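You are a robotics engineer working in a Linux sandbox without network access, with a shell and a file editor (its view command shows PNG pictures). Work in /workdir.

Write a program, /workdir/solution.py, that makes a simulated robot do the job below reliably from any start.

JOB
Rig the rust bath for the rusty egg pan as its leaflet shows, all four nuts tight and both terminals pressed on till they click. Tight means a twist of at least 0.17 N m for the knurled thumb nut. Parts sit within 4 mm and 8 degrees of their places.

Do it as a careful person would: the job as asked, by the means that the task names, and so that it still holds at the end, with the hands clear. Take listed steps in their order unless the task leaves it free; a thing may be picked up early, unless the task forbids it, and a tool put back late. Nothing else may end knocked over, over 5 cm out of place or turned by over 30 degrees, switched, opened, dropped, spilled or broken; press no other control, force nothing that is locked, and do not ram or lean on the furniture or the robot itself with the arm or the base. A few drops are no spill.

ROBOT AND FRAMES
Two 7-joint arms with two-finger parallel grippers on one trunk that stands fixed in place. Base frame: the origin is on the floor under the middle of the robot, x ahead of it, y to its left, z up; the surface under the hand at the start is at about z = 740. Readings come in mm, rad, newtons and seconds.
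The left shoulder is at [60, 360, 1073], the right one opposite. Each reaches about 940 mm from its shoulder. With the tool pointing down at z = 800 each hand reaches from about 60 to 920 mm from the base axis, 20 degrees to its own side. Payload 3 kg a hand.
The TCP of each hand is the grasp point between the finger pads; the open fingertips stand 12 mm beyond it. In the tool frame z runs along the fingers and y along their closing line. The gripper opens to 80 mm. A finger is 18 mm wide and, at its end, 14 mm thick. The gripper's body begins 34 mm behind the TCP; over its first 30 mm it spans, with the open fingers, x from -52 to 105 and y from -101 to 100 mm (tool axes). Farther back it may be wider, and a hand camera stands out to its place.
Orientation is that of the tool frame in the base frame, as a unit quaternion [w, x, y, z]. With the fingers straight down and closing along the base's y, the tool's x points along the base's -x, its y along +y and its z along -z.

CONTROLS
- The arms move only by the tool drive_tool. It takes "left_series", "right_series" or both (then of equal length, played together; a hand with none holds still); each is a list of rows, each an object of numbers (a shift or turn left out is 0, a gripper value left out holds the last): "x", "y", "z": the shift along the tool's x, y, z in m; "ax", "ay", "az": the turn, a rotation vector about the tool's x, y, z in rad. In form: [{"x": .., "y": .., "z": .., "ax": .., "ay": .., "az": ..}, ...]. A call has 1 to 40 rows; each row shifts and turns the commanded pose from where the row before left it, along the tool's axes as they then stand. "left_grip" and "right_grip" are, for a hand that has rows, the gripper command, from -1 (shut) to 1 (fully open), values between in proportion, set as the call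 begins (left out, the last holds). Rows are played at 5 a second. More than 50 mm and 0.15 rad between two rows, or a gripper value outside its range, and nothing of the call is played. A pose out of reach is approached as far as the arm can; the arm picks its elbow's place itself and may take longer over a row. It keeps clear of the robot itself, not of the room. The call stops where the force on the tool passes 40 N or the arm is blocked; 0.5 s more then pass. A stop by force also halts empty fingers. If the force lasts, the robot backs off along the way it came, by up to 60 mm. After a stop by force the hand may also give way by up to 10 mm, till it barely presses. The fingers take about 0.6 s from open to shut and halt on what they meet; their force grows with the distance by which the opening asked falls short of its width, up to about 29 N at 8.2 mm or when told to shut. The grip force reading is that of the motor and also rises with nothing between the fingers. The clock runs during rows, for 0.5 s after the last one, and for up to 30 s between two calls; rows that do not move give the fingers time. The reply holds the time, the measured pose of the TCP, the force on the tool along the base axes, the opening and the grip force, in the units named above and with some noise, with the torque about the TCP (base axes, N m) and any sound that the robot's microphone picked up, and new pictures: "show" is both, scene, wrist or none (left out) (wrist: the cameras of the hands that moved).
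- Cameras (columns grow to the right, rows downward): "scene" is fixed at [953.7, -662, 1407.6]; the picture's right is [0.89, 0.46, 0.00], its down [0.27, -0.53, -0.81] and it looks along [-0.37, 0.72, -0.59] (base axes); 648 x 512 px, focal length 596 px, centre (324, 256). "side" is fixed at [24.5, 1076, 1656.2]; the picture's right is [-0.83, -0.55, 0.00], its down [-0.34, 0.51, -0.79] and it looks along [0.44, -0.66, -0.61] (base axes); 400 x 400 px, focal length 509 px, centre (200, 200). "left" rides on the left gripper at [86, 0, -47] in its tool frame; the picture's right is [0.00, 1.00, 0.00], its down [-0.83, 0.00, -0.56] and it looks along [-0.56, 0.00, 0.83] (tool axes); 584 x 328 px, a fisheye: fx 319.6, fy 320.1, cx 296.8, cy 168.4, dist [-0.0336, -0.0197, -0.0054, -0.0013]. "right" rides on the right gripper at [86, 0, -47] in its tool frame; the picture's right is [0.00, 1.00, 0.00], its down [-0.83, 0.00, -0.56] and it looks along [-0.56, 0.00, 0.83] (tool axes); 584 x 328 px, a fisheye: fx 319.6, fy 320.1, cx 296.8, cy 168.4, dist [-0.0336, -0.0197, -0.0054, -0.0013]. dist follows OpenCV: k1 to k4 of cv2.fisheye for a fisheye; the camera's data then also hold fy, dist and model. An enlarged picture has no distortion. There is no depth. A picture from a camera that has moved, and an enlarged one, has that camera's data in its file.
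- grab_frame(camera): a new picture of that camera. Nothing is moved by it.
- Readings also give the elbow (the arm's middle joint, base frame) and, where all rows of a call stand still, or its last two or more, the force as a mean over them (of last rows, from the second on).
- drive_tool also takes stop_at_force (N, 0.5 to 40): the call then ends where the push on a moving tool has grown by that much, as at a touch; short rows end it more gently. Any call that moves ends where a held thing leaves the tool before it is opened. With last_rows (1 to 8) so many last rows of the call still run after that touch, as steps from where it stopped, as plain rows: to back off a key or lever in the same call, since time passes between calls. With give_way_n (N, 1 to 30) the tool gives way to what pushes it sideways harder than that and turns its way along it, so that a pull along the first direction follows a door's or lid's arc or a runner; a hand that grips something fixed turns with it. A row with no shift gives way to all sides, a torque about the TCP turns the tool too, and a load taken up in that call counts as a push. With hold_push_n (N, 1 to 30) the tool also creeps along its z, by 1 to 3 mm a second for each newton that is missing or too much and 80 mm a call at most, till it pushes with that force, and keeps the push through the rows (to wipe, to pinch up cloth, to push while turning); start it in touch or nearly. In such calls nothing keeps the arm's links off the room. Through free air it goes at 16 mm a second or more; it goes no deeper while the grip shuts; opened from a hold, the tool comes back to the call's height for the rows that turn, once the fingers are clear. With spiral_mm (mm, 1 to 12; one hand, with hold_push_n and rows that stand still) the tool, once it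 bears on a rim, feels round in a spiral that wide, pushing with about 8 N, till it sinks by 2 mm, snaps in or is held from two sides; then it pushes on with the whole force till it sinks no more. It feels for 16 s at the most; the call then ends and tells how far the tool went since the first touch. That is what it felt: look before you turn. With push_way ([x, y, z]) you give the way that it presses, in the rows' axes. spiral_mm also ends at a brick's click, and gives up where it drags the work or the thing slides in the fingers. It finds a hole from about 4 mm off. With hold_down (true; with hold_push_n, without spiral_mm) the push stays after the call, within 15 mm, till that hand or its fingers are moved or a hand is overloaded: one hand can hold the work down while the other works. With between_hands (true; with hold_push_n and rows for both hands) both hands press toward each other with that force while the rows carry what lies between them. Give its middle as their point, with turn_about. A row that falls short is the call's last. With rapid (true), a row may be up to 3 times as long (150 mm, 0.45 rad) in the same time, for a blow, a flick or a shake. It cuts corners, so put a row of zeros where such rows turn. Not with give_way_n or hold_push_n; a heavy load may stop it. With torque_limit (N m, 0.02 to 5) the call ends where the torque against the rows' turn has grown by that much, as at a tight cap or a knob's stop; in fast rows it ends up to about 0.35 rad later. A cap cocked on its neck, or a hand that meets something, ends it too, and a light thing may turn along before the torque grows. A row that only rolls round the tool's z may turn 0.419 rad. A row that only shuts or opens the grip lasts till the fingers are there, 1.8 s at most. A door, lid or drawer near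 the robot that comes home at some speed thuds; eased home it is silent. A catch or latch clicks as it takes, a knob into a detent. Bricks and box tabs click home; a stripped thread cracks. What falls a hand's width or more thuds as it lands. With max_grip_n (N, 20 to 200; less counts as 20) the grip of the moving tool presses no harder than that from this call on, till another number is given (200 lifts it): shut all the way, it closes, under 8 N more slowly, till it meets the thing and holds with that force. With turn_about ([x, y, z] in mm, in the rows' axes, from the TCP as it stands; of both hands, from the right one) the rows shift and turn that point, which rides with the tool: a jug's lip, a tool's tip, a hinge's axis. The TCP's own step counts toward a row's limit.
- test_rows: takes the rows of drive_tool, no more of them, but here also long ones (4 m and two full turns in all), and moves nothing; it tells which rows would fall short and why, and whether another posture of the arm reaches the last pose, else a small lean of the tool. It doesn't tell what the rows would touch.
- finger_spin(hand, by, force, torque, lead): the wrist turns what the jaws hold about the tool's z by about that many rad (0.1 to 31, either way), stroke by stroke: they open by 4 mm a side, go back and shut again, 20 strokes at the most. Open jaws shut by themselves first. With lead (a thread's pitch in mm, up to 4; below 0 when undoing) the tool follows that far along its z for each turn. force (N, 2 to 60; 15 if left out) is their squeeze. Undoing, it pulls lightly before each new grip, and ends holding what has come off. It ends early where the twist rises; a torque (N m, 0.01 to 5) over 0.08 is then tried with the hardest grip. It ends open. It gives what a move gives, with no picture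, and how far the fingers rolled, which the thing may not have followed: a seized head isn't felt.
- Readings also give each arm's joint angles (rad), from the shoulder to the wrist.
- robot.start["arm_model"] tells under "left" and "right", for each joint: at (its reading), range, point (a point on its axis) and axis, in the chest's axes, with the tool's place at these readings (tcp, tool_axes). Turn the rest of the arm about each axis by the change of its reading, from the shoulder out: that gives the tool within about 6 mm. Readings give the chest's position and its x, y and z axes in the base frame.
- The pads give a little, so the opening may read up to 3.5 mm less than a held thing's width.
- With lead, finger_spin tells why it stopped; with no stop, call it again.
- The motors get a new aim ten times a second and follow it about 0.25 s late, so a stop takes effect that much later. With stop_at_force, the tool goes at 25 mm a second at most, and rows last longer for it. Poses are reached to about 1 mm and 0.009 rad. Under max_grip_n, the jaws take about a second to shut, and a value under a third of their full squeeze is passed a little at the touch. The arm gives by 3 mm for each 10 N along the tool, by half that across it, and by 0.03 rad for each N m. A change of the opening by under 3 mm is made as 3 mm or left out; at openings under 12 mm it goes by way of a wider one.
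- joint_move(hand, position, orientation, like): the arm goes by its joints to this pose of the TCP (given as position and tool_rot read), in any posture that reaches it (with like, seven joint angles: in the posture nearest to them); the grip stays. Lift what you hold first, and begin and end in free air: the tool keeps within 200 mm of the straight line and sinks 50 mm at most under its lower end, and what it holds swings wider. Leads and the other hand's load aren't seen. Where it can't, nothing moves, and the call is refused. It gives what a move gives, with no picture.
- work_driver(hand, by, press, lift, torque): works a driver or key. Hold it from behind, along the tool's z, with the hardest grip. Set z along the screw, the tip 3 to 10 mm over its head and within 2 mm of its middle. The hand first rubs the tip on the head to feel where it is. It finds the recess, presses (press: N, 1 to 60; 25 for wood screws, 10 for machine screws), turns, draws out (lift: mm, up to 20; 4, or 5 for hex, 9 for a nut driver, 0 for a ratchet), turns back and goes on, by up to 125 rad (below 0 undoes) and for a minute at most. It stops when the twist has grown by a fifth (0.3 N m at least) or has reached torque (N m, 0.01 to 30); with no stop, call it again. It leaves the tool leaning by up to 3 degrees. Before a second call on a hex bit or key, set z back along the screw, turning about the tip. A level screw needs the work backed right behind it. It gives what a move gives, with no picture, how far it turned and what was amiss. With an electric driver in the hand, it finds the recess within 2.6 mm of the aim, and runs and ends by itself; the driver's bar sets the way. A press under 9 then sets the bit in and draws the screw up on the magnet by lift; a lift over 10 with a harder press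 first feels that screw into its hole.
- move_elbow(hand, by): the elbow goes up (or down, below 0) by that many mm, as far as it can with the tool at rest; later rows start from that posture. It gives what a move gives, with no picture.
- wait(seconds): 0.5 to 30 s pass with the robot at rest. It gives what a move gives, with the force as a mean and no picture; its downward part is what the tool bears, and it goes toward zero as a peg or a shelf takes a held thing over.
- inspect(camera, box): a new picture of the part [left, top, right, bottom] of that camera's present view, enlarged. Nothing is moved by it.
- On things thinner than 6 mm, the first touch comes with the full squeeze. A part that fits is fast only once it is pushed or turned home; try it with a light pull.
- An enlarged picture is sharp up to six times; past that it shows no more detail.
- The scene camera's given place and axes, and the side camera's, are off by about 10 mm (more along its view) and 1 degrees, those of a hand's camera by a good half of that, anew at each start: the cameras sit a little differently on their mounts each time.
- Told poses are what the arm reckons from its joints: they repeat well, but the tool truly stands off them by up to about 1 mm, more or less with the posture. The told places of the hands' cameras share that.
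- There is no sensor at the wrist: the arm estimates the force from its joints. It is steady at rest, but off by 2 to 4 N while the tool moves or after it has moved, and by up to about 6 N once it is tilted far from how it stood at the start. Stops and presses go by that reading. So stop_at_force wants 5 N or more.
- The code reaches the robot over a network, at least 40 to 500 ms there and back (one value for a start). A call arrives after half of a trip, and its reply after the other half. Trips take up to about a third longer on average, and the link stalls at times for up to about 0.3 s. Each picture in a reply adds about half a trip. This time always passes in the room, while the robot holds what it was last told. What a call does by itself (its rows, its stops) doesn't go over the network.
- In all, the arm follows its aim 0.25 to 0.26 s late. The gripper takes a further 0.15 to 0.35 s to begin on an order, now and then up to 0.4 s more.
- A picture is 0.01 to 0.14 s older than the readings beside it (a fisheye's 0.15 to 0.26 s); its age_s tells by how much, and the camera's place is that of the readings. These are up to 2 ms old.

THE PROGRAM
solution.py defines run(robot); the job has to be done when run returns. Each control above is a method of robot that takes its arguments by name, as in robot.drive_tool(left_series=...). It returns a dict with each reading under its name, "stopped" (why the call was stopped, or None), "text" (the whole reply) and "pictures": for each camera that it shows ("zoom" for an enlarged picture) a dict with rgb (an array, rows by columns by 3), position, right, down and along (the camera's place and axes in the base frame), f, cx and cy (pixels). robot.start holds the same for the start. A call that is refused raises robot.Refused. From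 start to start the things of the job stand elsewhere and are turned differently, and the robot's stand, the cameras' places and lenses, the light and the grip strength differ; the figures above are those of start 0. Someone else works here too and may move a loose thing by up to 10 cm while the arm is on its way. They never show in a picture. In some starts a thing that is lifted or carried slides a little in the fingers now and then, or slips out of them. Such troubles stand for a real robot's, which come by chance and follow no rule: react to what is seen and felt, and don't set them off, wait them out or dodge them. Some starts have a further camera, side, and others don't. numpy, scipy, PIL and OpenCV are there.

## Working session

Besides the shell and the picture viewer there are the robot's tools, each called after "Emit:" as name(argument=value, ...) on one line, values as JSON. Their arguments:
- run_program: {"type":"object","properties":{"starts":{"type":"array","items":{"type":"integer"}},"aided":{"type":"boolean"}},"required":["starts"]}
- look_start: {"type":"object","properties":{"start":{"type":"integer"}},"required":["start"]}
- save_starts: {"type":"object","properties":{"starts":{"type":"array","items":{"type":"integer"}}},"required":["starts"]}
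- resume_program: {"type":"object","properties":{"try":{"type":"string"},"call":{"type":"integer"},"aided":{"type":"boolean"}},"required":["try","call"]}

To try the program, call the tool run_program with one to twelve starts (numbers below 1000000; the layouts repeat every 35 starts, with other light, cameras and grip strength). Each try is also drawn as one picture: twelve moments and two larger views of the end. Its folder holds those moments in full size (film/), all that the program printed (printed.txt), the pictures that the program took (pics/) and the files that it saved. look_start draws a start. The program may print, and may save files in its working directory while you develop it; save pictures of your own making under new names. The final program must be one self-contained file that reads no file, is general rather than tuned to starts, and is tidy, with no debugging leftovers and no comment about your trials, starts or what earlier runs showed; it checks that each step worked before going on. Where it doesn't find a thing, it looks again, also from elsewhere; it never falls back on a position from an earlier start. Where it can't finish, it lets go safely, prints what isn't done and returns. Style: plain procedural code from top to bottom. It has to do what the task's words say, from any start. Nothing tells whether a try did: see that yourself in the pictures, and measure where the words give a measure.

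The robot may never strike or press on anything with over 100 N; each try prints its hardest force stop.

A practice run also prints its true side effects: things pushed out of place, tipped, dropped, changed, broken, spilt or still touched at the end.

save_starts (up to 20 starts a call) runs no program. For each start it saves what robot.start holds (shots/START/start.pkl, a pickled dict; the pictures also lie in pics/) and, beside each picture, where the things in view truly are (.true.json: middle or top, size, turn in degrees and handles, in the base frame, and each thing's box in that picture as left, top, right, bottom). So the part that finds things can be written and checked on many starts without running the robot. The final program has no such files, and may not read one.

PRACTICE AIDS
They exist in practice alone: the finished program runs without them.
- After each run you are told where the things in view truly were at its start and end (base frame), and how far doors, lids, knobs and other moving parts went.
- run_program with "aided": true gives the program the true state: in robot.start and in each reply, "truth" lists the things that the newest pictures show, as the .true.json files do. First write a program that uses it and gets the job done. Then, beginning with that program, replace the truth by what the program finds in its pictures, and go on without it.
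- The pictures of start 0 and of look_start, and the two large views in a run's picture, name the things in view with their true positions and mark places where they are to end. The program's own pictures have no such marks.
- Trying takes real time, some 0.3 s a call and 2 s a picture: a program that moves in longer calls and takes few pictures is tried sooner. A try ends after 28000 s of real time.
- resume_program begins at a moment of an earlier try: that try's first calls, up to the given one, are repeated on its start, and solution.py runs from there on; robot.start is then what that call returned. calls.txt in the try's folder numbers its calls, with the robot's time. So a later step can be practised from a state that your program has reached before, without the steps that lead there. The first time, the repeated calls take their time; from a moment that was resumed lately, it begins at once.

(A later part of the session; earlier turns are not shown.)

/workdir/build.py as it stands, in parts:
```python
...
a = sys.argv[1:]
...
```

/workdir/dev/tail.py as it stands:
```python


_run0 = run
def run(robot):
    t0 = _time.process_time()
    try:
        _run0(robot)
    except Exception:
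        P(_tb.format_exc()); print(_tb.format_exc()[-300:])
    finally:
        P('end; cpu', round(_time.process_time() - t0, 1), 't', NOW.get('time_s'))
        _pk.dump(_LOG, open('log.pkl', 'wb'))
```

```bash
cd /workdir; cat src/15_kit*
```

```text
# ---------------------------------------------------------------- the kit and the hand

RIM = 120.0
CORNERS = [(58, 90), (-58, 90), (58, -90), (-58, -90)]
SIGNS = (1, -1)

TANK_BODY = block(around(158.2), around(232.1), (6, RIM))
TANK_RIM = mere_edges(TANK_BODY, lambda x, y, z: (z > RIM - 1) & (abs(x) > 23))
TANK = joined(
    TANK_RIM,
    mere_edges(opening((148.5, 222), RIM), lambda x, y, z: (abs(y) < 75)),
    *[opening((23.7, 23.7), RIM, x, y) for x, y in CORNERS],
    *[opening((15, 15), RIM - 2.6, x, y) for x, y in CORNERS],
    *[mere_edges(opening((40, 15.4), RIM, 0, s * 116), lambda x, y, z: abs(y) > 123) for s in SIGNS],
    *[mere_bulk(block((s * 74.3, s * 79), around(232), (0, RIM))) for s in SIGNS],
    *[mere_bulk(block(around(158), (s * 111, s * 116), (0, RIM))) for s in SIGNS])
TANK_FOOT = block(around(166), around(242), (0, 6))
TANK_FITTINGS = joined(TANK_FOOT, *[block((s * 11, s * 14.5), around(104), (0, 60)) for s in SIGNS],
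                       *[block(around(23.7, x), around(23.7, y), (90, RIM - 3.5)) for x, y in CORNERS])

TOLD_CAMERA = shift(85.7, 0, -47.1) @ spin('y', -34.21) @ spin('z', 90)
PAD = joined(*[{'solids': [], 'edges': straight_edge(np.array(a), np.array(b), first, second)} for a, b, first, second in (
    ((8.7, 9.4, -4.5), (8.7, 9.4, 9.5), (1, 0, 0), (0, 1, 0)),
    ((8.7, 8.5, 9.9), (8.7, 1, 9.9), (1, 0, 0), (0, 0, 1)),
    ((-8, 8.75, -5), (8, 8.75, -5), (0, 0, -1), (0, 1, 1)),
    ((-8.7, 2.5, -5.35), (-8.7, 8, -5.35), (0, 0, -1), (-1, 0, 0)))])
FINGER = joined(block(around(17.4), (0, 13.5), (-5, 12)), block(around(19), (3, 19), (-14, -5)), block(around(21), (3, 26), (-36, -14)))
PALM = joined(block(around(39), around(202), (-62, -34)), block(around(49), around(202), (-135, -62)),
              block(around(62), around(80), (-110, -78)), block((-52, -25), around(38), (-82, -45)),
              moved(block(around(25), around(44), around(25)), shift(86.3, 0, -65.5) @ spin('y', -34)),
              moved(block(around(60), around(16), around(9)), shift(53, 0, -82) @ spin('y', -21)),
              block(around(70), (-90, 0), (-152, -105)), rod(90, (-165, -105)), rod(120, (-300, -165)))
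FOREARM = joined(moved(rod(104, around(250)), spin('x', 90)), block(around(100), around(220), (-260, 0)))


def both_fingers(shape, width):
    one = moved(shape, shift(y=width / 2))
    return joined(one, moved(one, np.diag([1.0, -1, 1, 1])))


PAN = joined(moved(joined(rod(99, around(19)), opening(93, -9.5, facing=-1)), shift(z=49.3) @ spin('y', 90)),
             mere_edges(moved(rod(16.6, around(8)), shift(z=163.2) @ spin('y', 90)), lambda x, y, z: z > 163),
             mere_edges(block(around(8), around(16.6), (98, 163)), lambda x, y, z: abs(z - 130.5) < 32),
             mere_bulk(block(around(8), around(16.6), (97, 168))))
SCREEN = block(around(3), around(220), (0, 124))
ANODE = joined(block(around(14), around(14), (0, 132)), rod(6, (132, 146.5)))
BRIDGE = joined(block(around(32), around(250), (0, 12)), opening(18, 12, y=-59.5),
                *[opening(size, z, y=y, facing=facing) for z, facing in ((12, 1), (0, -1))
                  for size, y in (((14, 24), 0), (7, -59.5), (8.3, 116), (8.3, -116))])
SHORT_LINK, LONG_LINK = (joined(block(around(16), around(2 * half + 18), (0, 3)),
                                *[opening(9, z, y=s * half, facing=facing) for z, facing in ((3, 1), (0, -1)) for s in SIGNS])
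                         for half in (58, 90))
TERMINAL_LINK = joined(LONG_LINK, rod(14, (3, 5.5)), rod(8, (5.5, 17.5)))
THERMOMETER = joined(rod(24, (68, 81)), rod(3.6, (5, 68)), mere_bulk(rod(1.5, (0, 5))))
NUT = joined(rod(26, (4, 15)), rod(15, (0, 4)), opening(7.7, 15), opening(7.7, 0, facing=-1))
RED_CAP = joined(rod(19, (0, 20.4)), mere_bulk(rod(15, (20, 21.8))), opening(16, 21.8), opening(4, 21.8), opening(9.5, 0, facing=-1))
BLACK_CAP = joined(block(around(16.4), around(26.2), (0, 22.6)), opening(4, 23), opening((11.5, 20.7), 0, facing=-1),
                   mere_edges(block(around(16.4), around(26.2), (0, 14.3)), lambda x, y, z: z > 14.2))
POST = joined(rod(20, (-72, 0)), opening(7.5, 0))
```

```bash
cd /workdir; python3 - <<'E'
from PIL import Image
import glob
fs=sorted(glob.glob('runs/035_start229/pics/*_zoom.png'), key=lambda s:int(s.split('/')[-1].split('_')[0]))
print(fs[-30:])
sel=fs[-12:]
W=390
im=Image.new('RGB',(W*4,W*3))
for i,f in enumerate(sel):
    im.paste(Image.open(f).resize((W,W)),((i%4)*W,(i//4)*W))
im.save('tmp/a.png')
E
```

```text
['runs/035_start229/pics/989_zoom.png', 'runs/035_start229/pics/997_zoom.png', 'runs/035_start229/pics/1000_zoom.png', 'runs/035_start229/pics/1004_zoom.png', 'runs/035_start229/pics/1008_zoom.png', 'runs/035_start229/pics/1010_zoom.png', 'runs/035_start229/pics/1014_zoom.png', 'runs/035_start229/pics/1021_zoom.png', 'runs/035_start229/pics/1025_zoom.png', 'runs/035_start229/pics/1029_zoom.png', 'runs/035_start229/pics/1036_zoom.png', 'runs/035_start229/pics/1040_zoom.png', 'runs/035_start229/pics/1046_zoom.png', 'runs/035_start229/pics/1050_zoom.png', 'runs/035_start229/pics/1056_zoom.png', 'runs/035_start229/pics/1060_zoom.png', 'runs/035_start229/pics/1064_zoom.png', 'runs/035_start229/pics/1067_zoom.png', 'runs/035_start229/pics/1071_zoom.png',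 'runs/035_start229/pics/1074_zoom.png', 'runs/035_start229/pics/1079_zoom.png', 'runs/035_start229/pics/1082_zoom.png', 'runs/035_start229/pics/1085_zoom.png', 'runs/035_start229/pics/1089_zoom.png', 'runs/035_start229/pics/1093_zoom.png', 'runs/035_start229/pics/1097_zoom.png', 'runs/035_start229/pics/1103_zoom.png', 'runs/035_start229/pics/1107_zoom.png', 'runs/035_start229/pics/1114_zoom.png', 'runs/035_start229/pics/1118_zoom.png']
```

View /workdir/tmp/a.png

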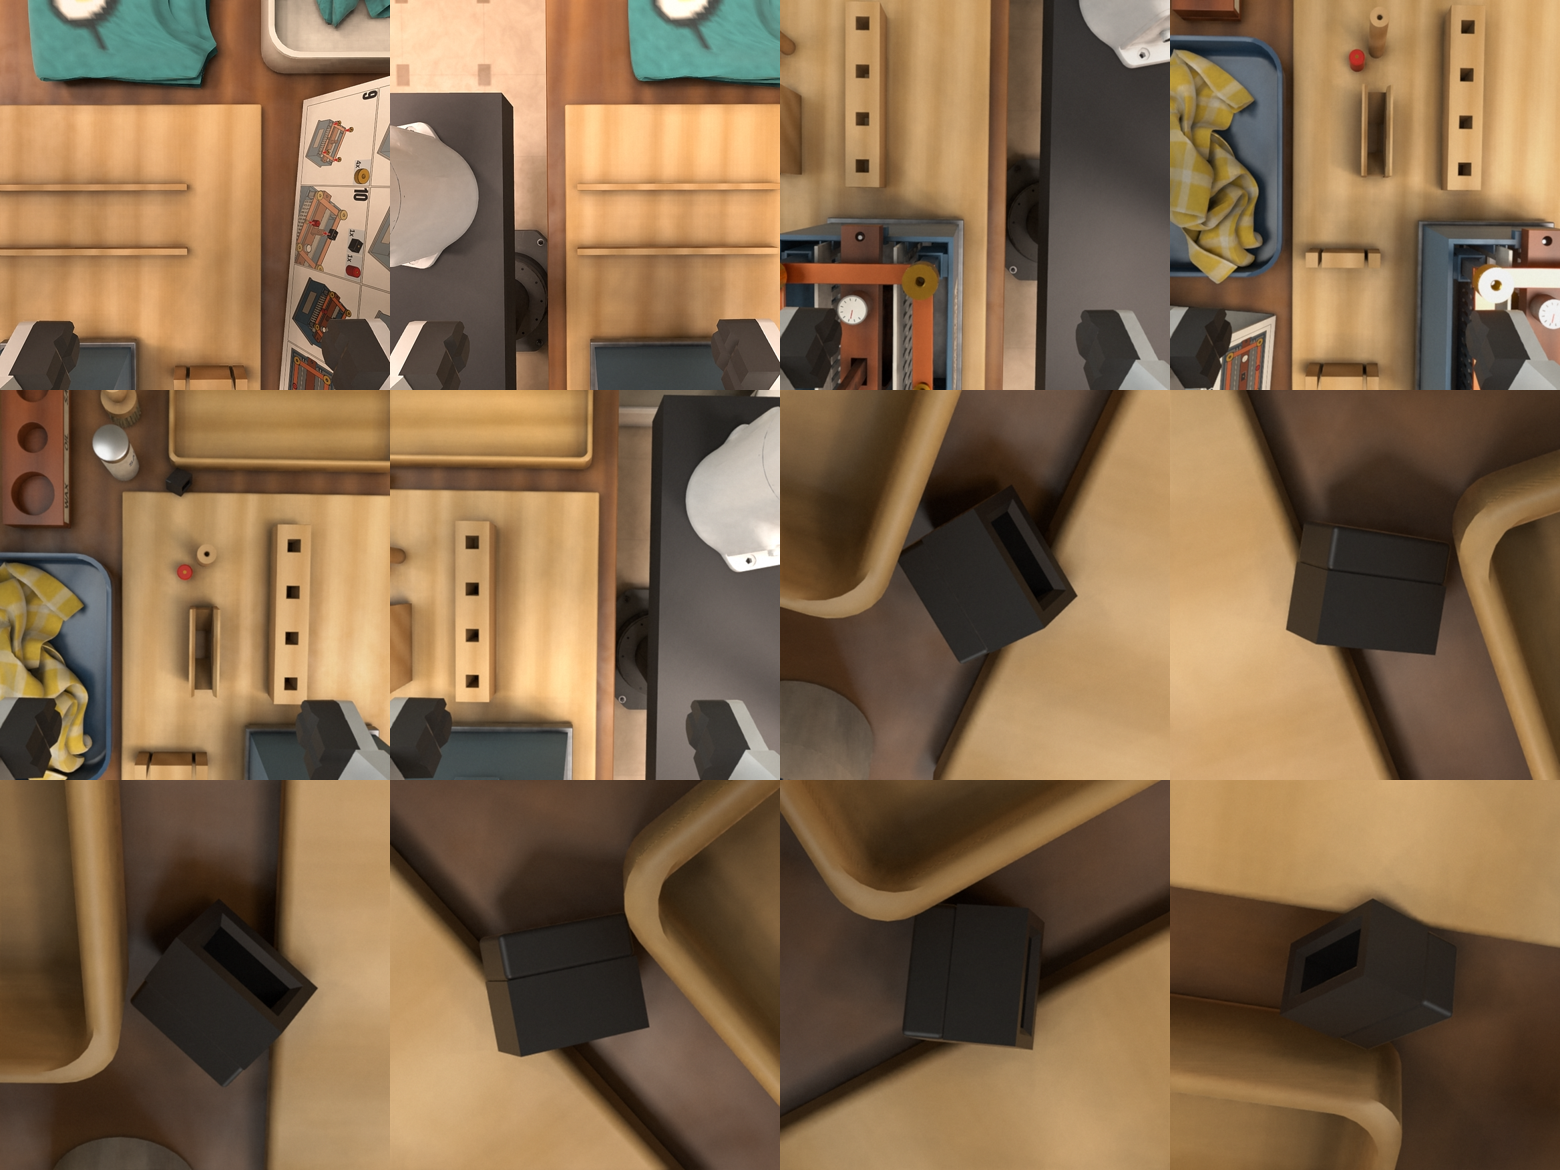

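```bash
cd /workdir; cat tmp/pl3.py; cat tmp/mc.py; cat tmp/sh.py; grep -n "nut 4" runs/035_start225/log.txt | tail -30 | cut -c1-200; ls runs/035_start225/search* runs/035_start229/search*; cat dev/drop2.py
```

```text
# planner harness from a search file: world(run, call)
exec(open('/workdir/tmp/lib.py').read())
def world(run,n):
    state(run,'bridge'); d,vs=load_search(rundir(run)+f'/search_{int(n):04d}.pkl'); PARTS[d['name']]['pose']=d['result']; PARTS[d['name']]['taker']='left' if apply(BASE['right'], d['place'])[1] > 150 else 'right'
    return d['name']
import types
LINK['robot']=types.SimpleNamespace(start=pickle.load(open('/workdir/shots/0/start.pkl','rb')),Refused=KeyError)
def reachable(hand,*goals): return True
def park(h): pass
def topview(name,tools=(),size=0,r=150,sc=1.7,txt=''):
    c=apply(PARTS[name]['pose'],heart_of(name))[:2]; H=height_map(); o=np.rint(c-MAP_CORNER).astype(int)
    h=H[o[1]-r:o[1]+r,o[0]-r:o[0]+r]; img=cv2.applyColorMap(np.clip((h+14)*1.7,0,255).astype(np.uint8),cv2.COLORMAP_TURBO)
    img=cv2.resize(img,None,fx=sc,fy=sc,interpolation=cv2.INTER_NEAREST)
    for T in tools:
        for s in moved(joined(both_fingers(FINGER,size),PALM),T)['solids'][:12]:
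            p=skin([s],5)[:,:2]; cv2.polylines(img,[cv2.convexHull(np.rint((p-MAP_CORNER-o+r)*sc).astype(np.int32))],True,(255,255,255),1)
    img=img[::-1].copy(); cv2.putText(img,txt,(5,20),0,0.5,(255,255,255),2); return img
# Monte-Carlo of the planner over the board: mc.py name count seed
exec(open('/workdir/tmp/pl3.py').read())
name=sys.argv[1]; rng=np.random.default_rng(int(sys.argv[3])); state('025_start46','bridge'); rows=[]
B0={h:BASE[h].copy() for h in BASE}
while len(rows)<int(sys.argv[2]):
    lay_out_kit()
    for n,p in PARTS.items():
        if n==name: break
        if not p['done']: p.update(done=True,pose=p['seat'])
    org=rng.uniform((360,5),(560,205))
    for h in BASE: BASE[h]=shift(org[0],org[1],752)
    part=PARTS[name]; side={'thermometer':spin('x',90),'black cap':spin('y',90)}.get(name,np.eye(4) if rng.random()<.7 else spin('x',90))
    body=skin(part['shape']['solids'],3); c=rng.uniform((-115,-415),(235,160))
    T=spin('z',rng.uniform(0,360))@side@frame(-heart_of(name)); T=shift(*c,-apply(T,body)[:,2].min())@T
    H=swollen(height_map(name),int(sys.argv[4]) if len(sys.argv)>4 else 8)
    if over(apply(T,body)*[1,1,0],H).min()<-1 or abs(c[0])<85 and abs(c[1])<125: continue
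    part['pose']=T; part['taker']='left' if org[1]+c[1]>150 else 'right'
    t=time.time(); r='easy' if plan(name,False) else 'tight' if plan(name,True) else None
    if r is None:
        try: plan_drag(name); r='drag'
        except Trouble: r='NONE'
    rows.append((r,c,T,org))
    if r in('drag','NONE'): print(r,np.round(c),np.round(T[:3,2],2),np.round(org),flush=True)
import collections; print(name,collections.Counter(r[0] for r in rows))
pickle.dump(rows,open(f'/workdir/tmp/mc_{name[:3]}.pkl','wb'))
# sh.py RUN:call ... : show the close-ups of the searches
exec(open('/workdir/tmp/lib.py').read())
ims=[]
for a in sys.argv[1:]:
    r,n=a.split(':'); d,vs=load_search(rundir(r)+f'/search_{int(n):04d}.pkl')
    for v in vs: ims.append(show(v,a,draw(among(v,d['name']),PARTS[d['name']]['shape'],d['result'])))
out(ims,4 if len(ims)>6 else 3 if len(ims)==6 else 2,0.62)
285:[825] search: nut 4 cover=0.59 q=0.77 heart=[ -63.5 -436.6   -0.4] axis=[-0.34  0.94 -0.  ] from=[ -63. -436.    0.]
286:[825] NO PLAN nut 4 False
287:[825] NO PLAN nut 4 True
288:[825] DRAG nut 4 None
289:[825] TROUBLE the fingers cannot get at the nut 4
290:[827] --- advance nut 4  t 1934.3
291:[835] search: nut 4 cover=0.61 q=0.87 heart=[ -62.7 -436.5    0.2] axis=[-0.34  0.94 -0.  ] from=[ -64. -437.   -0.]
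292:[835] NO PLAN nut 4 False
293:[835] NO PLAN nut 4 True
294:[835] DRAG nut 4 None
295:[835] TROUBLE the fingers cannot get at the nut 4
296:[837] --- advance nut 4  t 1976.7
297:[845] search: nut 4 cover=0.61 q=0.87 heart=[ -62.9 -436.5   -0.2] axis=[-0.34  0.94 -0.  ] from=[ -63. -436.    0.]
298:[845] NO PLAN nut 4 False
299:[845] NO PLAN nut 4 True
300:[845] DRAG nut 4 None
301:[845] TROUBLE the fingers cannot get at the nut 4
302:[847] --- advance nut 4  t 2019.0
303:[855] search: nut 4 cover=0.63 q=0.87 heart=[ -63.1 -436.3    1.3] axis=[-0.33  0.94 -0.  ] from=[ -63. -437.   -0.]
304:[855] NO PLAN nut 4 False
305:[855] NO PLAN nut 4 True
306:[855] DRAG nut 4 None
307:[855] TROUBLE the fingers cannot get at the nut 4
308:[857] --- advance nut 4  t 2061.4
309:[865] search: nut 4 cover=0.62 q=0.86 heart=[ -62.9 -436.4    0.5] axis=[-0.34  0.94 -0.  ] from=[ -63. -436.    1.]
310:[865] NO PLAN nut 4 False
311:[865] NO PLAN nut 4 True
312:[865] DRAG nut 4 None
313:[865] TROUBLE the fingers cannot get at the nut 4
320:<run_path>.Trouble: the nut 4 could not be fitted
runs/035_start225/search_0237.pkl
runs/035_start225/search_0244.pkl
runs/035_start225/search_0267.pkl
runs/035_start225/search_0404.pkl
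runs/035_start225/search_0432.pkl
runs/035_start225/search_0454.pkl
runs/035_start225/search_0461.pkl
runs/035_start225/search_0485.pkl
runs/035_start225/search_0535.pkl
runs/035_start225/search_0556.pkl
runs/035_start225/search_0591.pkl
runs/035_start225/search_0614.pkl
runs/035_start225/search_0637.pkl
runs/035_start225/search_0689.pkl
runs/035_start225/search_0711.pkl
runs/035_start225/search_0748.pkl
runs/035_start225/search_0754.pkl
runs/035_start225/search_0779.pkl
runs/035_start225/search_0785.pkl
runs/035_start225/search_0815.pkl
runs/035_start225/search_0825.pkl
runs/035_start225/search_0835.pkl
runs/035_start225/search_0845.pkl
runs/035_start225/search_0855.pkl
runs/035_start225/search_0865.pkl
runs/035_start229/search_0246.pkl
runs/035_start229/search_0269.pkl
runs/035_start229/search_0312.pkl
runs/035_start229/search_0346.pkl
runs/035_start229/search_0352.pkl
runs/035_start229/search_0375.pkl
runs/035_start229/search_0428.pkl
runs/035_start229/search_0520.pkl
runs/035_start229/search_0534.pkl
runs/035_start229/search_0611.pkl
runs/035_start229/search_0632.pkl
runs/035_start229/search_0660.pkl
runs/035_start229/search_0676.pkl
runs/035_start229/search_0682.pkl
runs/035_start229/search_0725.pkl
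runs/035_start229/search_0760.pkl
runs/035_start229/search_0788.pkl
runs/035_start229/search_0804.pkl
runs/035_start229/search_0832.pkl
runs/035_start229/search_0854.pkl
runs/035_start229/search_0889.pkl
runs/035_start229/search_0913.pkl
runs/035_start229/search_0964.pkl
runs/035_start229/search_0974.pkl
runs/035_start229/search_0984.pkl
runs/035_start229/search_0994.pkl
runs/035_start229/search_1030.pkl
runs/035_start229/search_1040.pkl
runs/035_start229/search_1050.pkl
# practice only: lets small parts fall to exercise the recoveries
_lift0=lift; _dropped=set(); _rng=[]
_ODDS={'thermometer':.15,'nut':.35,'black cap':.25,'red cap':.25}
def lift(name):
    _lift0(name)
    if not _rng: _rng.append(np.random.default_rng(int(abs(BASE['left'][0,3]*1e4))))
    r=_rng[0]; part=PARTS[name]; hand=part['hand']
    if name in _dropped or any(norm(BASE['right'][:2,3]-o)<15 for o in ((510,155),(560,55))): return
    if r.random()<_ODDS.get(name.rstrip(' 1234'),0):
        _dropped.add(name)
        up=r.uniform(0,50); move(hand,shift(r.normal()*3,r.normal()*3,up)@aimed(hand)@frame(turn=r.normal(size=3)*.05),step=30)
        P('DROPPED',name,ps(pose_of(name)))
        set_opening(hand,width(hand)+4); part['hand']=None; move(hand,shift(z=30)@aimed(hand)); set_opening(hand,0)
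        raise Trouble(f'the {name} was dropped for practice')
```

```bash
cd /workdir; cat src/55_locating* src/30_motion*; cat dev/hooks.py
```

```text
# ---------------------------------------------------------------- looking for the parts

def middle_and_size(name, pose):
    points = apply(pose, PARTS[name]['shape']['edges'][:, 0])
    return (points.min(0) + points.max(0)) / 2, norm(np.ptp(points, axis=0))


def look_at(hand, name, pose):
    middle, size = middle_and_size(name, pose)
    return look(hand, middle, size + 50)


def close_ups(hand, name, pose):
    """Two pictures from different sides of the place where the part is thought to be."""
    place = apply(pose, heart_of(name))
    size = 2 * norm(PARTS[name]['shape']['edges'][:, 0] - heart_of(name), axis=1).max() + 40
    poses = np.array([viewpoint(place, max(190, size) + more, yaw, pitch)
                      for more in (0, 50, 110, 180) for yaw in range(0, 360, 20) for pitch in (0, -16)])
    eyes = (poses @ TOLD_CAMERA)[:, :3, 3]
    ways = unit(eyes - place)
    marks = place + [[x, y, 4] for x in (-9, 0, 9) for y in (-9, 0, 9)]
    others = solids_of(other for other in PARTS if other != name and other not in loose_parts())
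    covered = hidden(np.tile(marks, (len(poses), 1)), np.repeat(eyes, len(marks), axis=0), others, 3).reshape(len(poses), -1).mean(1)
    costs = awkwardness(hand, poses, [80], room_in(swollen(height_map(name), 10) + 15)) + norm(eyes - place, axis=1) / 60 + 8 * covered
    views, missed = [], []
    for _ in range(2):
        best = first_reachable(hand, poses, costs, missed)
        if best is None:
            raise Trouble(f'the {hand} hand cannot get a view of the {name}')
        travel(hand, poses[best], opening=80)
        views.append(look(hand, place, size))
        costs = costs + 12 * np.abs(ways @ ways[best] - 0.65)
    return views


def survey(yaws):
    """Pictures of all the board from above."""
    views = []
    for hand in ('left', 'right'):
        for x, y in ((-90, 140), (160, 140), (160, 290), (-90, 290)):
            poses = np.array([viewpoint((x, SIDE[hand] * y, 0), 380, -SIDE[hand] * yaw, pitch) for pitch in (-32, -18, 0) for yaw in yaws])
            best = first_reachable(hand, poses, np.arange(len(poses)), [])
            if best is not None:
                travel(hand, poses[best], opening=80)
                views.append(look(hand))
    return views


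def sightings(name, views):
    """Rough poses of what looks like the part in the views, the likeliest first."""
    scored = []
    for view in views:
        for place in blobs(view, name):
            cues = [cue_for(view, name)]
            pose = likely_poses(name, [view], cues, place)[0]
            cover, whole = overlap(name, [view], cues, pose), in_picture(view, project(view, place), 25)
            if cover > (0.15 if whole else 0.3):
                scored.append(((cover + 2 * refined(name, [view], pose)[1]) * (1 if whole else 0.5), pose))
    found = []
    for _, pose in sorted(scored, key=lambda entry: -entry[0]):
        if all(norm(apply(pose, heart_of(name)) - apply(other, heart_of(name))) > 19 for other in found):
            found.append(pose)
    return found


def guesses_for(name):
    """Where to look for the part: where it was last, then wherever a survey shows its like. Notes the other loose parts too."""
    if PARTS[name]['pose'] is not None:
        yield PARTS[name]['pose']
    for yaws, ground in (((90, 140, 30), []), ((20, 160, 90), ['racks'])):
        views, seen = [dict(view, ground=ground) for view in survey(yaws)], {}
        for other in [name] + [loose for loose in loose_parts() if loose != name]:
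            kind = other.rstrip(' 1234')
            if kind not in seen:
                seen[kind] = sightings(other, views)
                if other == name:
                    guesses = seen[kind][:5]
            PARTS[other]['pose'] = seen[kind].pop(0) if seen[kind] else None
        yield from guesses
    yield PARTS[name]['stand']


def leaning_fit(name, views):
    """The best fit of the part as it may lean in or on its rack, and the quality of that fit."""
    mouth, fits = frame(PARTS[name]['stand'][:3, 3] + [0, 0, 28]), []
    for lean, way in itertools.product((8, 17, 26, 35), range(0, 360, 20)):
        seed = mouth @ spin('z', way) @ spin('x', lean) @ spin('z', -way) @ inv(mouth) @ shift(z=20) @ PARTS[name]['stand']
        pose, _ = fit_part(name, views, seed, (8, 8, 8, 0.15, 0.15, 0.1), (14, 10, 7, 5, 4, 3, 2), frame(apply(seed, heart_of(name))))
        fits.append(refined(name, views, pose))
    return max(fits, key=lambda fit: fit[1])


def examine(name, guess):
    """Looks closely at a small or strayed part. Gives its pose, or None where it isn't there."""
    part = PARTS[name]
    place = apply(guess, heart_of(name))
    part['taker'] = 'left' if apply(BASE['right'], place)[1] > 150 else 'right'
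    views = close_ups(part['taker'], name, guess)
    if tilt_of(guess) < 10 and min(norm(guess[:3, 3] - home[:3, 3]) for home in (part['stand'], on_tank(part['seat']))) < 10:
        pose, quality = refined(name, views, guess)
        if quality > 0.45 and tilt_of(pose) < 10 and dot_agreement(name, views, pose) >= 0 and not (part['small'] and unrest(name, pose)):
            return pose
    if is_racked(name) and norm(place - apply(part['stand'], heart_of(name))) < 50:
        pose, quality = leaning_fit(name, views)
        if quality > 0.6:
            return pose
    pose, cover, quality = search_pose(name, views, place)
    if norm(apply(pose, heart_of(name)) - place) > 14 and cover > 0.3:
        pose, cover, quality = search_pose(name, close_ups(part['taker'], name, pose), apply(pose, heart_of(name)))
    return pose if quality > 0.4 and cover > np.clip(0.9 - quality, 0.15, 0.3) else None


def locate(name):
    part = PARTS[name]
    for guess in guesses_for(name):
        pose = examine(name, guess)
        if pose is not None:
            break
    else:
        part['pose'] = None
        raise Trouble(f'the {name} was not found')
    either_way_up = name.startswith(('short link', 'long link'))
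    part['pose'] = upended(name, pose) if either_way_up and tilt_of(pose) > 90 else pose
    for other in loose_parts():
        if other != name and PARTS[other]['pose'] is not None and norm(
                apply(PARTS[other]['pose'], heart_of(other)) - apply(pose, heart_of(name))) < 13:
            PARTS[other]['pose'] = None


def measure_post():
    pose, quality = fit_part('post', close_ups('right', 'post', POST_TOP), POST_TOP, (2, 2, 1, 0, 0, 0))
    if quality > 0.35:
        PARTS['post']['pose'] = pose
        for name in loose_parts():
            PARTS[name]['stand'] = pose @ inv(POST_TOP) @ PARTS[name]['stand']
# ---------------------------------------------------------------- moving and looking

def call(control, **arguments):
    reply = getattr(LINK['robot'], control)(**arguments)
    NOW.update({key: value for key, value in reply.items() if key != 'pictures'})
    SOUNDS.append(str(reply.get('heard')))
    return reply


def told_pose(hand):
    w, x, y, z = NOW[hand + '_tool_rot']
    return frame(NOW[hand + '_position'], Rotation.from_quat([x, y, z, w]).as_rotvec())


def tool(hand):
    return inv(BASE[hand]) @ told_pose(hand)


def aimed(hand):
    return inv(BASE[hand]) @ AIM[hand]


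def width(hand):
    return NOW[hand + '_gripper_width']


def hand_shape(hand, whole=True):
    fingers = both_fingers(FINGER, width(hand))
    return moved(joined(fingers, PALM) if whole else fingers, tool(hand))


def poses_between(hand, start, goal, step):
    """The poses on the straight way, a row apart; the wrist turns the way round that stays within its range."""
    (lean0, yaw0), (lean1, yaw1) = lean_and_yaw(hand, start), lean_and_yaw(hand, goal)
    angle = norm(lean1 - lean0) + math.radians(abs(yaw1 - yaw0))
    count = max(1, math.ceil(max(norm(goal[:3, 3] - start[:3, 3]) / step, angle / min(0.14, step / 100))))
    return [frame((1 - t) * start[:3, 3] + t * goal[:3, 3], (1 - t) * lean0 + t * lean1) @ downward(yaw=(1 - t) * yaw0 + t * yaw1)
            for t in np.arange(1, count + 1) / count]


def rows_for(start, poses):
    steps = [inv(a) @ b for a, b in zip([start] + poses, poses)]
    return [dict(zip(('x', 'y', 'z', 'ax', 'ay', 'az'), map(float, [*step[:3, 3] / 1000, *turn_of(step)]))) for step in steps]


def path_through(hand, goals, step):
    """The base-frame poses of the rows that lead through the goals, with a row of rest at each."""
    poses = [AIM[hand]]
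    for goal in goals:
        poses += poses_between(hand, poses[-1], BASE[hand] @ goal, step)
        poses.append(poses[-1])
    return poses[1:]


def move(hand, *goals, step=45.0, opening=None, **options):
    """Drives through the goals. Gives True where nothing stopped the hand."""
    if opening is not None:
        options[hand + '_grip'] = float(np.clip(opening / 40 - 1, -1, 1))
    poses = path_through(hand, goals, step)
    for first in range(0, len(poses), 40):
        batch = poses[first:first + 40]
        reply = call('drive_tool', **{hand + '_series': rows_for(AIM[hand], batch)}, **options)
        AIM[hand] = told_pose(hand)
        miss = inv(batch[-1]) @ AIM[hand]
        for name, part in PARTS.items():
            if part['hand'] == hand and 'left the tool' in (reply['stopped'] or ''):
                part['hand'] = None
                raise Trouble(f'the {name} slipped out of the fingers')
        if reply['stopped'] or norm(miss[:3, 3]) > 12:
            return False
        # The motors' aims are coarse: a small miss says little about the commanded pose.
        AIM[hand] = AIM[hand] @ inv(frame(np.clip(0.75 * miss[:3, 3], -0.55, 0.55), np.clip(0.75 * turn_of(miss), -0.005, 0.005)))
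    return True


def must_move(hand, *goals, **options):
    if not move(hand, *goals, **options):
        AWKWARD[hand].append(goals[-1])
        raise Trouble(f'the {hand} hand was stopped on its way')


def set_opening(hand, opening):
    call('drive_tool', **{hand + '_series': [{'z': 0.0}], hand + '_grip': float(np.clip(opening / 40 - 1, -1, 1))})


def at_height(pose, z):
    return shift(z=z - pose[2, 3]) @ pose


def route(hand, goal):
    """The way to the goal: up till the hand and its load, even if that swings, clear everything on the way, across and down."""
    start = aimed(hand)
    load = [solid for part in PARTS.values() if part['hand'] == hand for sway in (-10, 10)
            for solid in moved(part['shape'], spin('y', sway) @ part['grip'])['solids']]
    points = skin(both_fingers(FINGER, 80)['solids'] + PALM['solids'] + load, 12)
    heights = np.maximum(swollen(height_map(), 18), 85) + 18
    level = max(pose[2, 3] - over(apply(pose, points), heights).min() for pose in [start] + poses_between(hand, start, goal, 20))
    return [at_height(pose, level) for pose in (start, goal) if pose[2, 3] < level - 1] + [goal]


def rest_pose(hand):
    """In the base frame: out at the hand's own side, but not past the end of the table."""
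    return downward((400, np.clip(SIDE[hand] * 630, *(BASE[hand][1, 3] + np.array([-730, 730]))), 1100))


def raise_elbow(hand):
    angles = NOW[hand + '_joint angles']
    if abs(math.sin(angles[1]) * math.sin(angles[2])) > 0.25:
        call('move_elbow', hand=hand, by=300)
        AIM[hand] = told_pose(hand)


def ease(hand):
    """Gives the arm an easy posture. Where its joints have wound themselves up, it unwinds out at its own side."""
    raise_elbow(hand)
    angles = NOW[hand + '_joint angles']
    if abs(angles[2]) > 1.6 or abs(angles[4]) > 2.3:
        move(hand, *route(hand, inv(BASE[hand]) @ rest_pose(hand)))
        with contextlib.suppress(LINK['robot'].Refused):
            call('joint_move', hand=hand, position=rest_pose(hand)[:3, 3].tolist(), orientation=[0, 0, 1, 0],
                 like=[float(angle) for angle in LINK['robot'].start['arm_model'][hand]['at']])
        AIM[hand] = told_pose(hand)


def reachable(hand, goal, *further):
    """Whether the hand can travel to the goal and go straight on through the further poses."""
    ease(hand)
    poses = [AIM[hand]]
    for pose in route(hand, goal) + list(further):
        poses += poses_between(hand, poses[-1], BASE[hand] @ pose, 150)[2::3] + [BASE[hand] @ pose]
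    try:
        return 'every row is in reach' in call('test_rows', **{hand + '_series': rows_for(poses[0], poses[1:])})['text']
    except LINK['robot'].Refused:
        return False


def forearm_gap(hand, goal):
    """How high the forearm, as it lies now, stays over everything when the hand is shifted to the goal."""
    model, pose = LINK['robot'].start['arm_model'][hand], inv(BASE[hand]) @ frame(NOW['chest position'])
    for point, axis, at, angle in list(zip(model['point'], model['axis'], model['at'], NOW[hand + '_joint angles']))[:5]:
        pose = pose @ frame(point, np.multiply(axis, angle - at)) @ inv(frame(point))
    along, across = np.multiply(model['axis'][4], -SIDE[hand]), model['axis'][5]
    points = model['point'][5] + skin(FOREARM['solids'], 15) @ [np.cross(across, along), across, along]
    return over(apply(pose, points) + (goal - tool(hand))[:3, 3], swollen(height_map(), 3)).min()


def travel(hand, goal, opening=None, above=0.0):
    """Goes to a pose `above` mm over the goal, slowly and ready to stop where the hand comes down near something."""
    ease(hand)
    end = shift(z=above) @ goal
    points = apply(end, skin(both_fingers(FINGER, opening or width(hand))['solids'] + PALM['solids'], 10))
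    wary = 6 - over(points, swollen(height_map(), 9)).min()
    way = route(hand, shift(z=max(wary, 0)) @ end)
    descent = [way.pop()] if goal[2, 3] < 130 and len(way) > 1 and norm((way[-1] - way[-2])[:2]) < 1e-6 else []
    arrived = move(hand, *way, opening=opening)
    raise_elbow(hand)
    if not (arrived and forearm_gap(hand, goal) > 5 and move(hand, *descent)):
        AWKWARD[hand].append(goal)
        raise Trouble(f'the {hand} arm does not get to where it is wanted')
    if wary > 0:
        must_move(hand, end, step=6, stop_at_force=12)


def approach(hand, goal, opening=None):
    """Goes as near to a viewpoint as the arm can."""
    ease(hand)
    move(hand, *route(hand, goal), opening=opening)


def park(hand):
    if norm((AIM[hand] - rest_pose(hand))[:3, 3]) > 20:
        travel(hand, inv(BASE[hand]) @ rest_pose(hand))


def viewpoint(point, distance, yaw, pitch):
    """The tool pose that has the point in the middle of the hand camera's picture."""
    return downward(point, yaw, pitch) @ inv(frame(apply(TOLD_CAMERA, (0, 0, distance))))


def look(hand, point=None, size=0.0):
    """An enlarged picture of that hand's camera: `size` mm round the point, or else the widest square."""
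    half, middle = 164, np.array([297, 164])
    if point is not None:
        camera = dict(LINK['lens'][hand], pose=tool(hand) @ MOUNT[hand] @ TOLD_CAMERA)
        half = int(np.clip(camera['f'] * math.atan2(size / 2, norm(point - camera['pose'][:3, 3])), 40, 164))
        middle = np.clip(project(camera, point), half, [584 - half, 328 - half]).astype(int)
    box = [int(v) for v in (*(middle - half), *(middle + half))]
    return make_view(call('inspect', camera=hand, box=box)['pictures']['zoom'], hand)


# ================= DEV HOOKS =================
import pickle as _pk, base64 as _b64, traceback as _tb, time as _time
np.set_printoptions(suppress=True, linewidth=200, precision=2)
_LOG = []; _N = [0]; _K = [0]
_STD = ('time_s', 'left_', 'right_', 'chest ')
_F = open('log.txt', 'w')
def P(*a):
    print(f'[{_N[0]}]', *a, file=_F, flush=True)
def SAY(*a):
    P(*a); print(f'[{_N[0]}]', *a)
def ps(T):
    return f'{np.round(T[:3,3],1)} {np.round(np.degrees(turn_of(T)),1)}'
_call0 = call
def call(control, **a):
    _N[0] += 1
    r = _call0(control, **a)
    rec = {k: v for k, v in r.items() if k not in ('pictures', 'text', 'truth')}
    rec['text'] = r.get('text')
    rec['pictures'] = {c: {k: v for k, v in p.items() if k != 'rgb'} for c, p in (r.get('pictures') or {}).items()}
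    _LOG.append((_N[0], control, {k: v for k, v in a.items() if not k.endswith('series')}, rec))
    extra = [l for l in (r.get('text') or '').split('\n') if l and not l.startswith(_STD) and 'joints allow' not in l and not l.startswith(('stops so far','hardest press')) and control!='move_elbow']
    if control not in ('inspect', 'test_rows', 'grab_frame') and extra and DEV.get('verbose', 1):
        P('  >', control, ' | '.join(extra).replace("the force on the tool changed by as much as was asked; the commanded pose now lies on the row's line, as far along as the tool got", 'touch')[:400])
    return r
def overlay(views, shape, pose, guess=None, tag=''):
    ims = []
    for view in views:
        img = view['rgb'][:, :, ::-1].copy()
        for T, col in ((guess, (255, 0, 255)), (pose, (0, 255, 0))):
            if T is None: continue
            e = visible_edges(view, shape, T)
            for u, v in project(view, apply(T, e[:, 0])):
                cv2.circle(img, (int(round(u * 8)), int(round(v * 8))), 7, col, -1, cv2.LINE_AA, 3)
        img = img[::-1, ::-1].copy()
        cv2.putText(img, f'{_N[0]} {tag}', (5, 20), 0, 0.6, (0, 255, 255), 2)
        ims.append(img)
    _K[0] += 1
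    for i, img in enumerate(ims):
        cv2.imwrite(f'ov_{_N[0]:04d}_{_K[0]:03d}_{i}.jpg', img, [1, 88])
def checkpoint(name):
    state = dict(AIM=AIM, BASE=BASE, MOUNT=MOUNT, TINT=TINT, NOW={k: v for k, v in NOW.items() if k not in ('truth', 'arm_model')},
                 PARTS={n: {k: v for k, v in p.items() if k not in ('shape', 'kind')} for n, p in PARTS.items()}, N=_N[0],
                 lens={h: {k: v for k, v in l.items() if k not in ('rgb', 'smooth')} for h, l in LINK['lens'].items()})
    _pk.dump(state, open(f'state_{name}.pkl', 'wb'))
    P('=== checkpoint', name, 't', NOW.get('time_s'))
def restore(robot):
    state = _pk.loads(_b64.b64decode(DEV['state']))
    AIM.update(state['AIM']); BASE.update(state['BASE']); MOUNT.update(state['MOUNT']); NOW.update(state['NOW'])
    if 'lay_out_kit' in globals(): lay_out_kit()
    for n, p in state['PARTS'].items():
        if n in PARTS:
            PARTS[n].update({k: p[k] for k in ('pose', 'hand', 'grip', 'size', 'done', 'taker') if k in p})
            if 'seated' in p: PARTS[n]['done'] = p['seated']
    for n in loose_parts(): PARTS[n]['stand'] = PARTS['post']['pose'] @ inv(POST_TOP) @ PARTS[n]['stand']
    TINT.update(state.get('TINT') or DEV['tint'])
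    _N[0] = state['N']; LINK.update(robot=robot, lens=state['lens'])
    NOW.update({k: v for k, v in robot.start.items() if k != 'pictures'})
def truth_of(name):
    """nearest true thing of that kind: centre in the tank frame by the true origin"""
    return None
if 'fit_part' in globals():
    _fp0 = fit_part
    def fit_part(name, views, guess, spread, *a, **k):
        import sys as _s
        T, q = _fp0(name, views, guess, spread, *a, **k)
        who = _s._getframe(1).f_code.co_name
        piv = k.get('pivot'); piv = guess if piv is None else piv
        if who in ('<genexpr>', 'drawn_in'): return T, q
        if who == 'fit_held': who = _s._getframe(3).f_code.co_name
        if who == 'refined' and _s._getframe(2).f_code.co_name != 'examine' or name == 'tank': return T, q
        if not DEV.get('quiet'):
            P(f'{who}: {name} q={q:.2f} {ps(T)} d={ps(inv(piv) @ T @ inv(guess) @ piv)}', *[ps(v['error']) for v in views if 'error' in v])
        if q < DEV.get('ovq', 0): overlay([among(v, name) for v in views], PARTS[name]['shape'], T, guess, f'{name} {q:.2f}')
        return T, q

_sp0 = search_pose
def search_pose(name, views, place):
    T, c, q = _sp0(name, views, place)
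    P(f'search: {name} cover={c:.2f} q={q:.2f} heart={np.round(apply(T, heart_of(name)), 1)} axis={np.round(T[:3, 2], 2)} from={np.round(place)}')
    if DEV.get('ovs', 1): overlay([among(v, name) for v in views], PARTS[name]['shape'], T, None, f'{name} c{c:.2f} q{q:.2f}')
    _pk.dump(dict(name=name, place=place, result=T, poses={n: (p['pose'], p['done']) for n, p in PARTS.items()},
                  views=[dict({k: x for k, x in v.items() if k != 'smooth'}, rgb=cv2.imencode('.png', v['rgb'])[1]) for v in views]), open(f'search_{_N[0]:04d}.pkl', 'wb'))
    return T, c, q
_si0 = sightings
def sightings(name, views):
    r = _si0(name, views)
    P('sightings', name, *[np.round(apply(T, heart_of(name))) for T in r])
    return r
_plan0=plan
def fit_held(name,views,now,wary,_f=fit_held):
    g=PARTS[name]['grip']; _f(name,views,now,wary); d=PARTS[name]['grip']@inv(g)
    if norm(d[:3,3])>2.5 or norm(turn_of(d))>.05: P('SLID',name,ps(d)); overlay([among(v, name) for v in views], PARTS[name]['shape'], now@PARTS[name]['grip'], now@g, f'{name} slid')
def plan(name,gap,aside):
    t=_time.process_time(); w=_plan0(name,gap,aside); part=PARTS[name]
    if not w: P('NO PLAN',name,gap)
    if w: P('PLAN',name,part['taker'],'size',w[1],'seat' if w[4] else np.round(w[3][:3,3]),'pick',ps(part['pose']@w[0]),'lean',round(180-tilt_of(part['pose']@w[0])),round(180-tilt_of(w[3]@w[0])),f'{_time.process_time()-t:.1f}s')
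    return w
_pd0=plan_drag
def plan_drag(name):
    r=_pd0(name); P('DRAG',name,r and (ps(r[0]),round(180-tilt_of(r[0])),r[1])); return r
_wu0=way_up
def way_up(name):
    g=_wu0(name)
    if PARTS[name]['small'] and apply(PARTS[name]['pose'],heart_of(name))[0]<TABLE_EDGE+50: P('EDGE',name,*[ps(x) for x in g])
    return g
_bc0=best_calibration
def best_calibration(v,n):
    r=_bc0(v,n); P('CAL',ps(r[0]),ps(r[1]),r[2]); return r
_lg0=let_go
def let_go(name):
    h=PARTS[name]['hand']; P('let go',name,ps(pose_of(name)),'lean',round(180-tilt_of(tool(h))),'w',width(h),'F',NOW[h+'_ft_force']); _lg0(name)
_adv0=advance
def advance(name,aside):
    P('--- advance',name,'ASIDE'*aside,'t',NOW['time_s'])
    try: _adv0(name,aside)
    except Trouble as e: P('TROUBLE',e); raise
_ft0=follow_tank
def follow_tank(hand):
    _ft0(hand); P('follow_tank',ps(PARTS['tank']['pose']))
_in0=install
def install(name):
    try: _in0(name)
    except Exception: P(_tb.format_exc()[-900:]); raise
    checkpoint(name.replace(' ',''))
_cr0=check_stand
def check_stand(name):
    r=_cr0(name); P('check_rack',name,r,PARTS[name]['taker'],ps(PARTS[name]['pose']) if PARTS[name]['pose'] is not None else None); return r
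```

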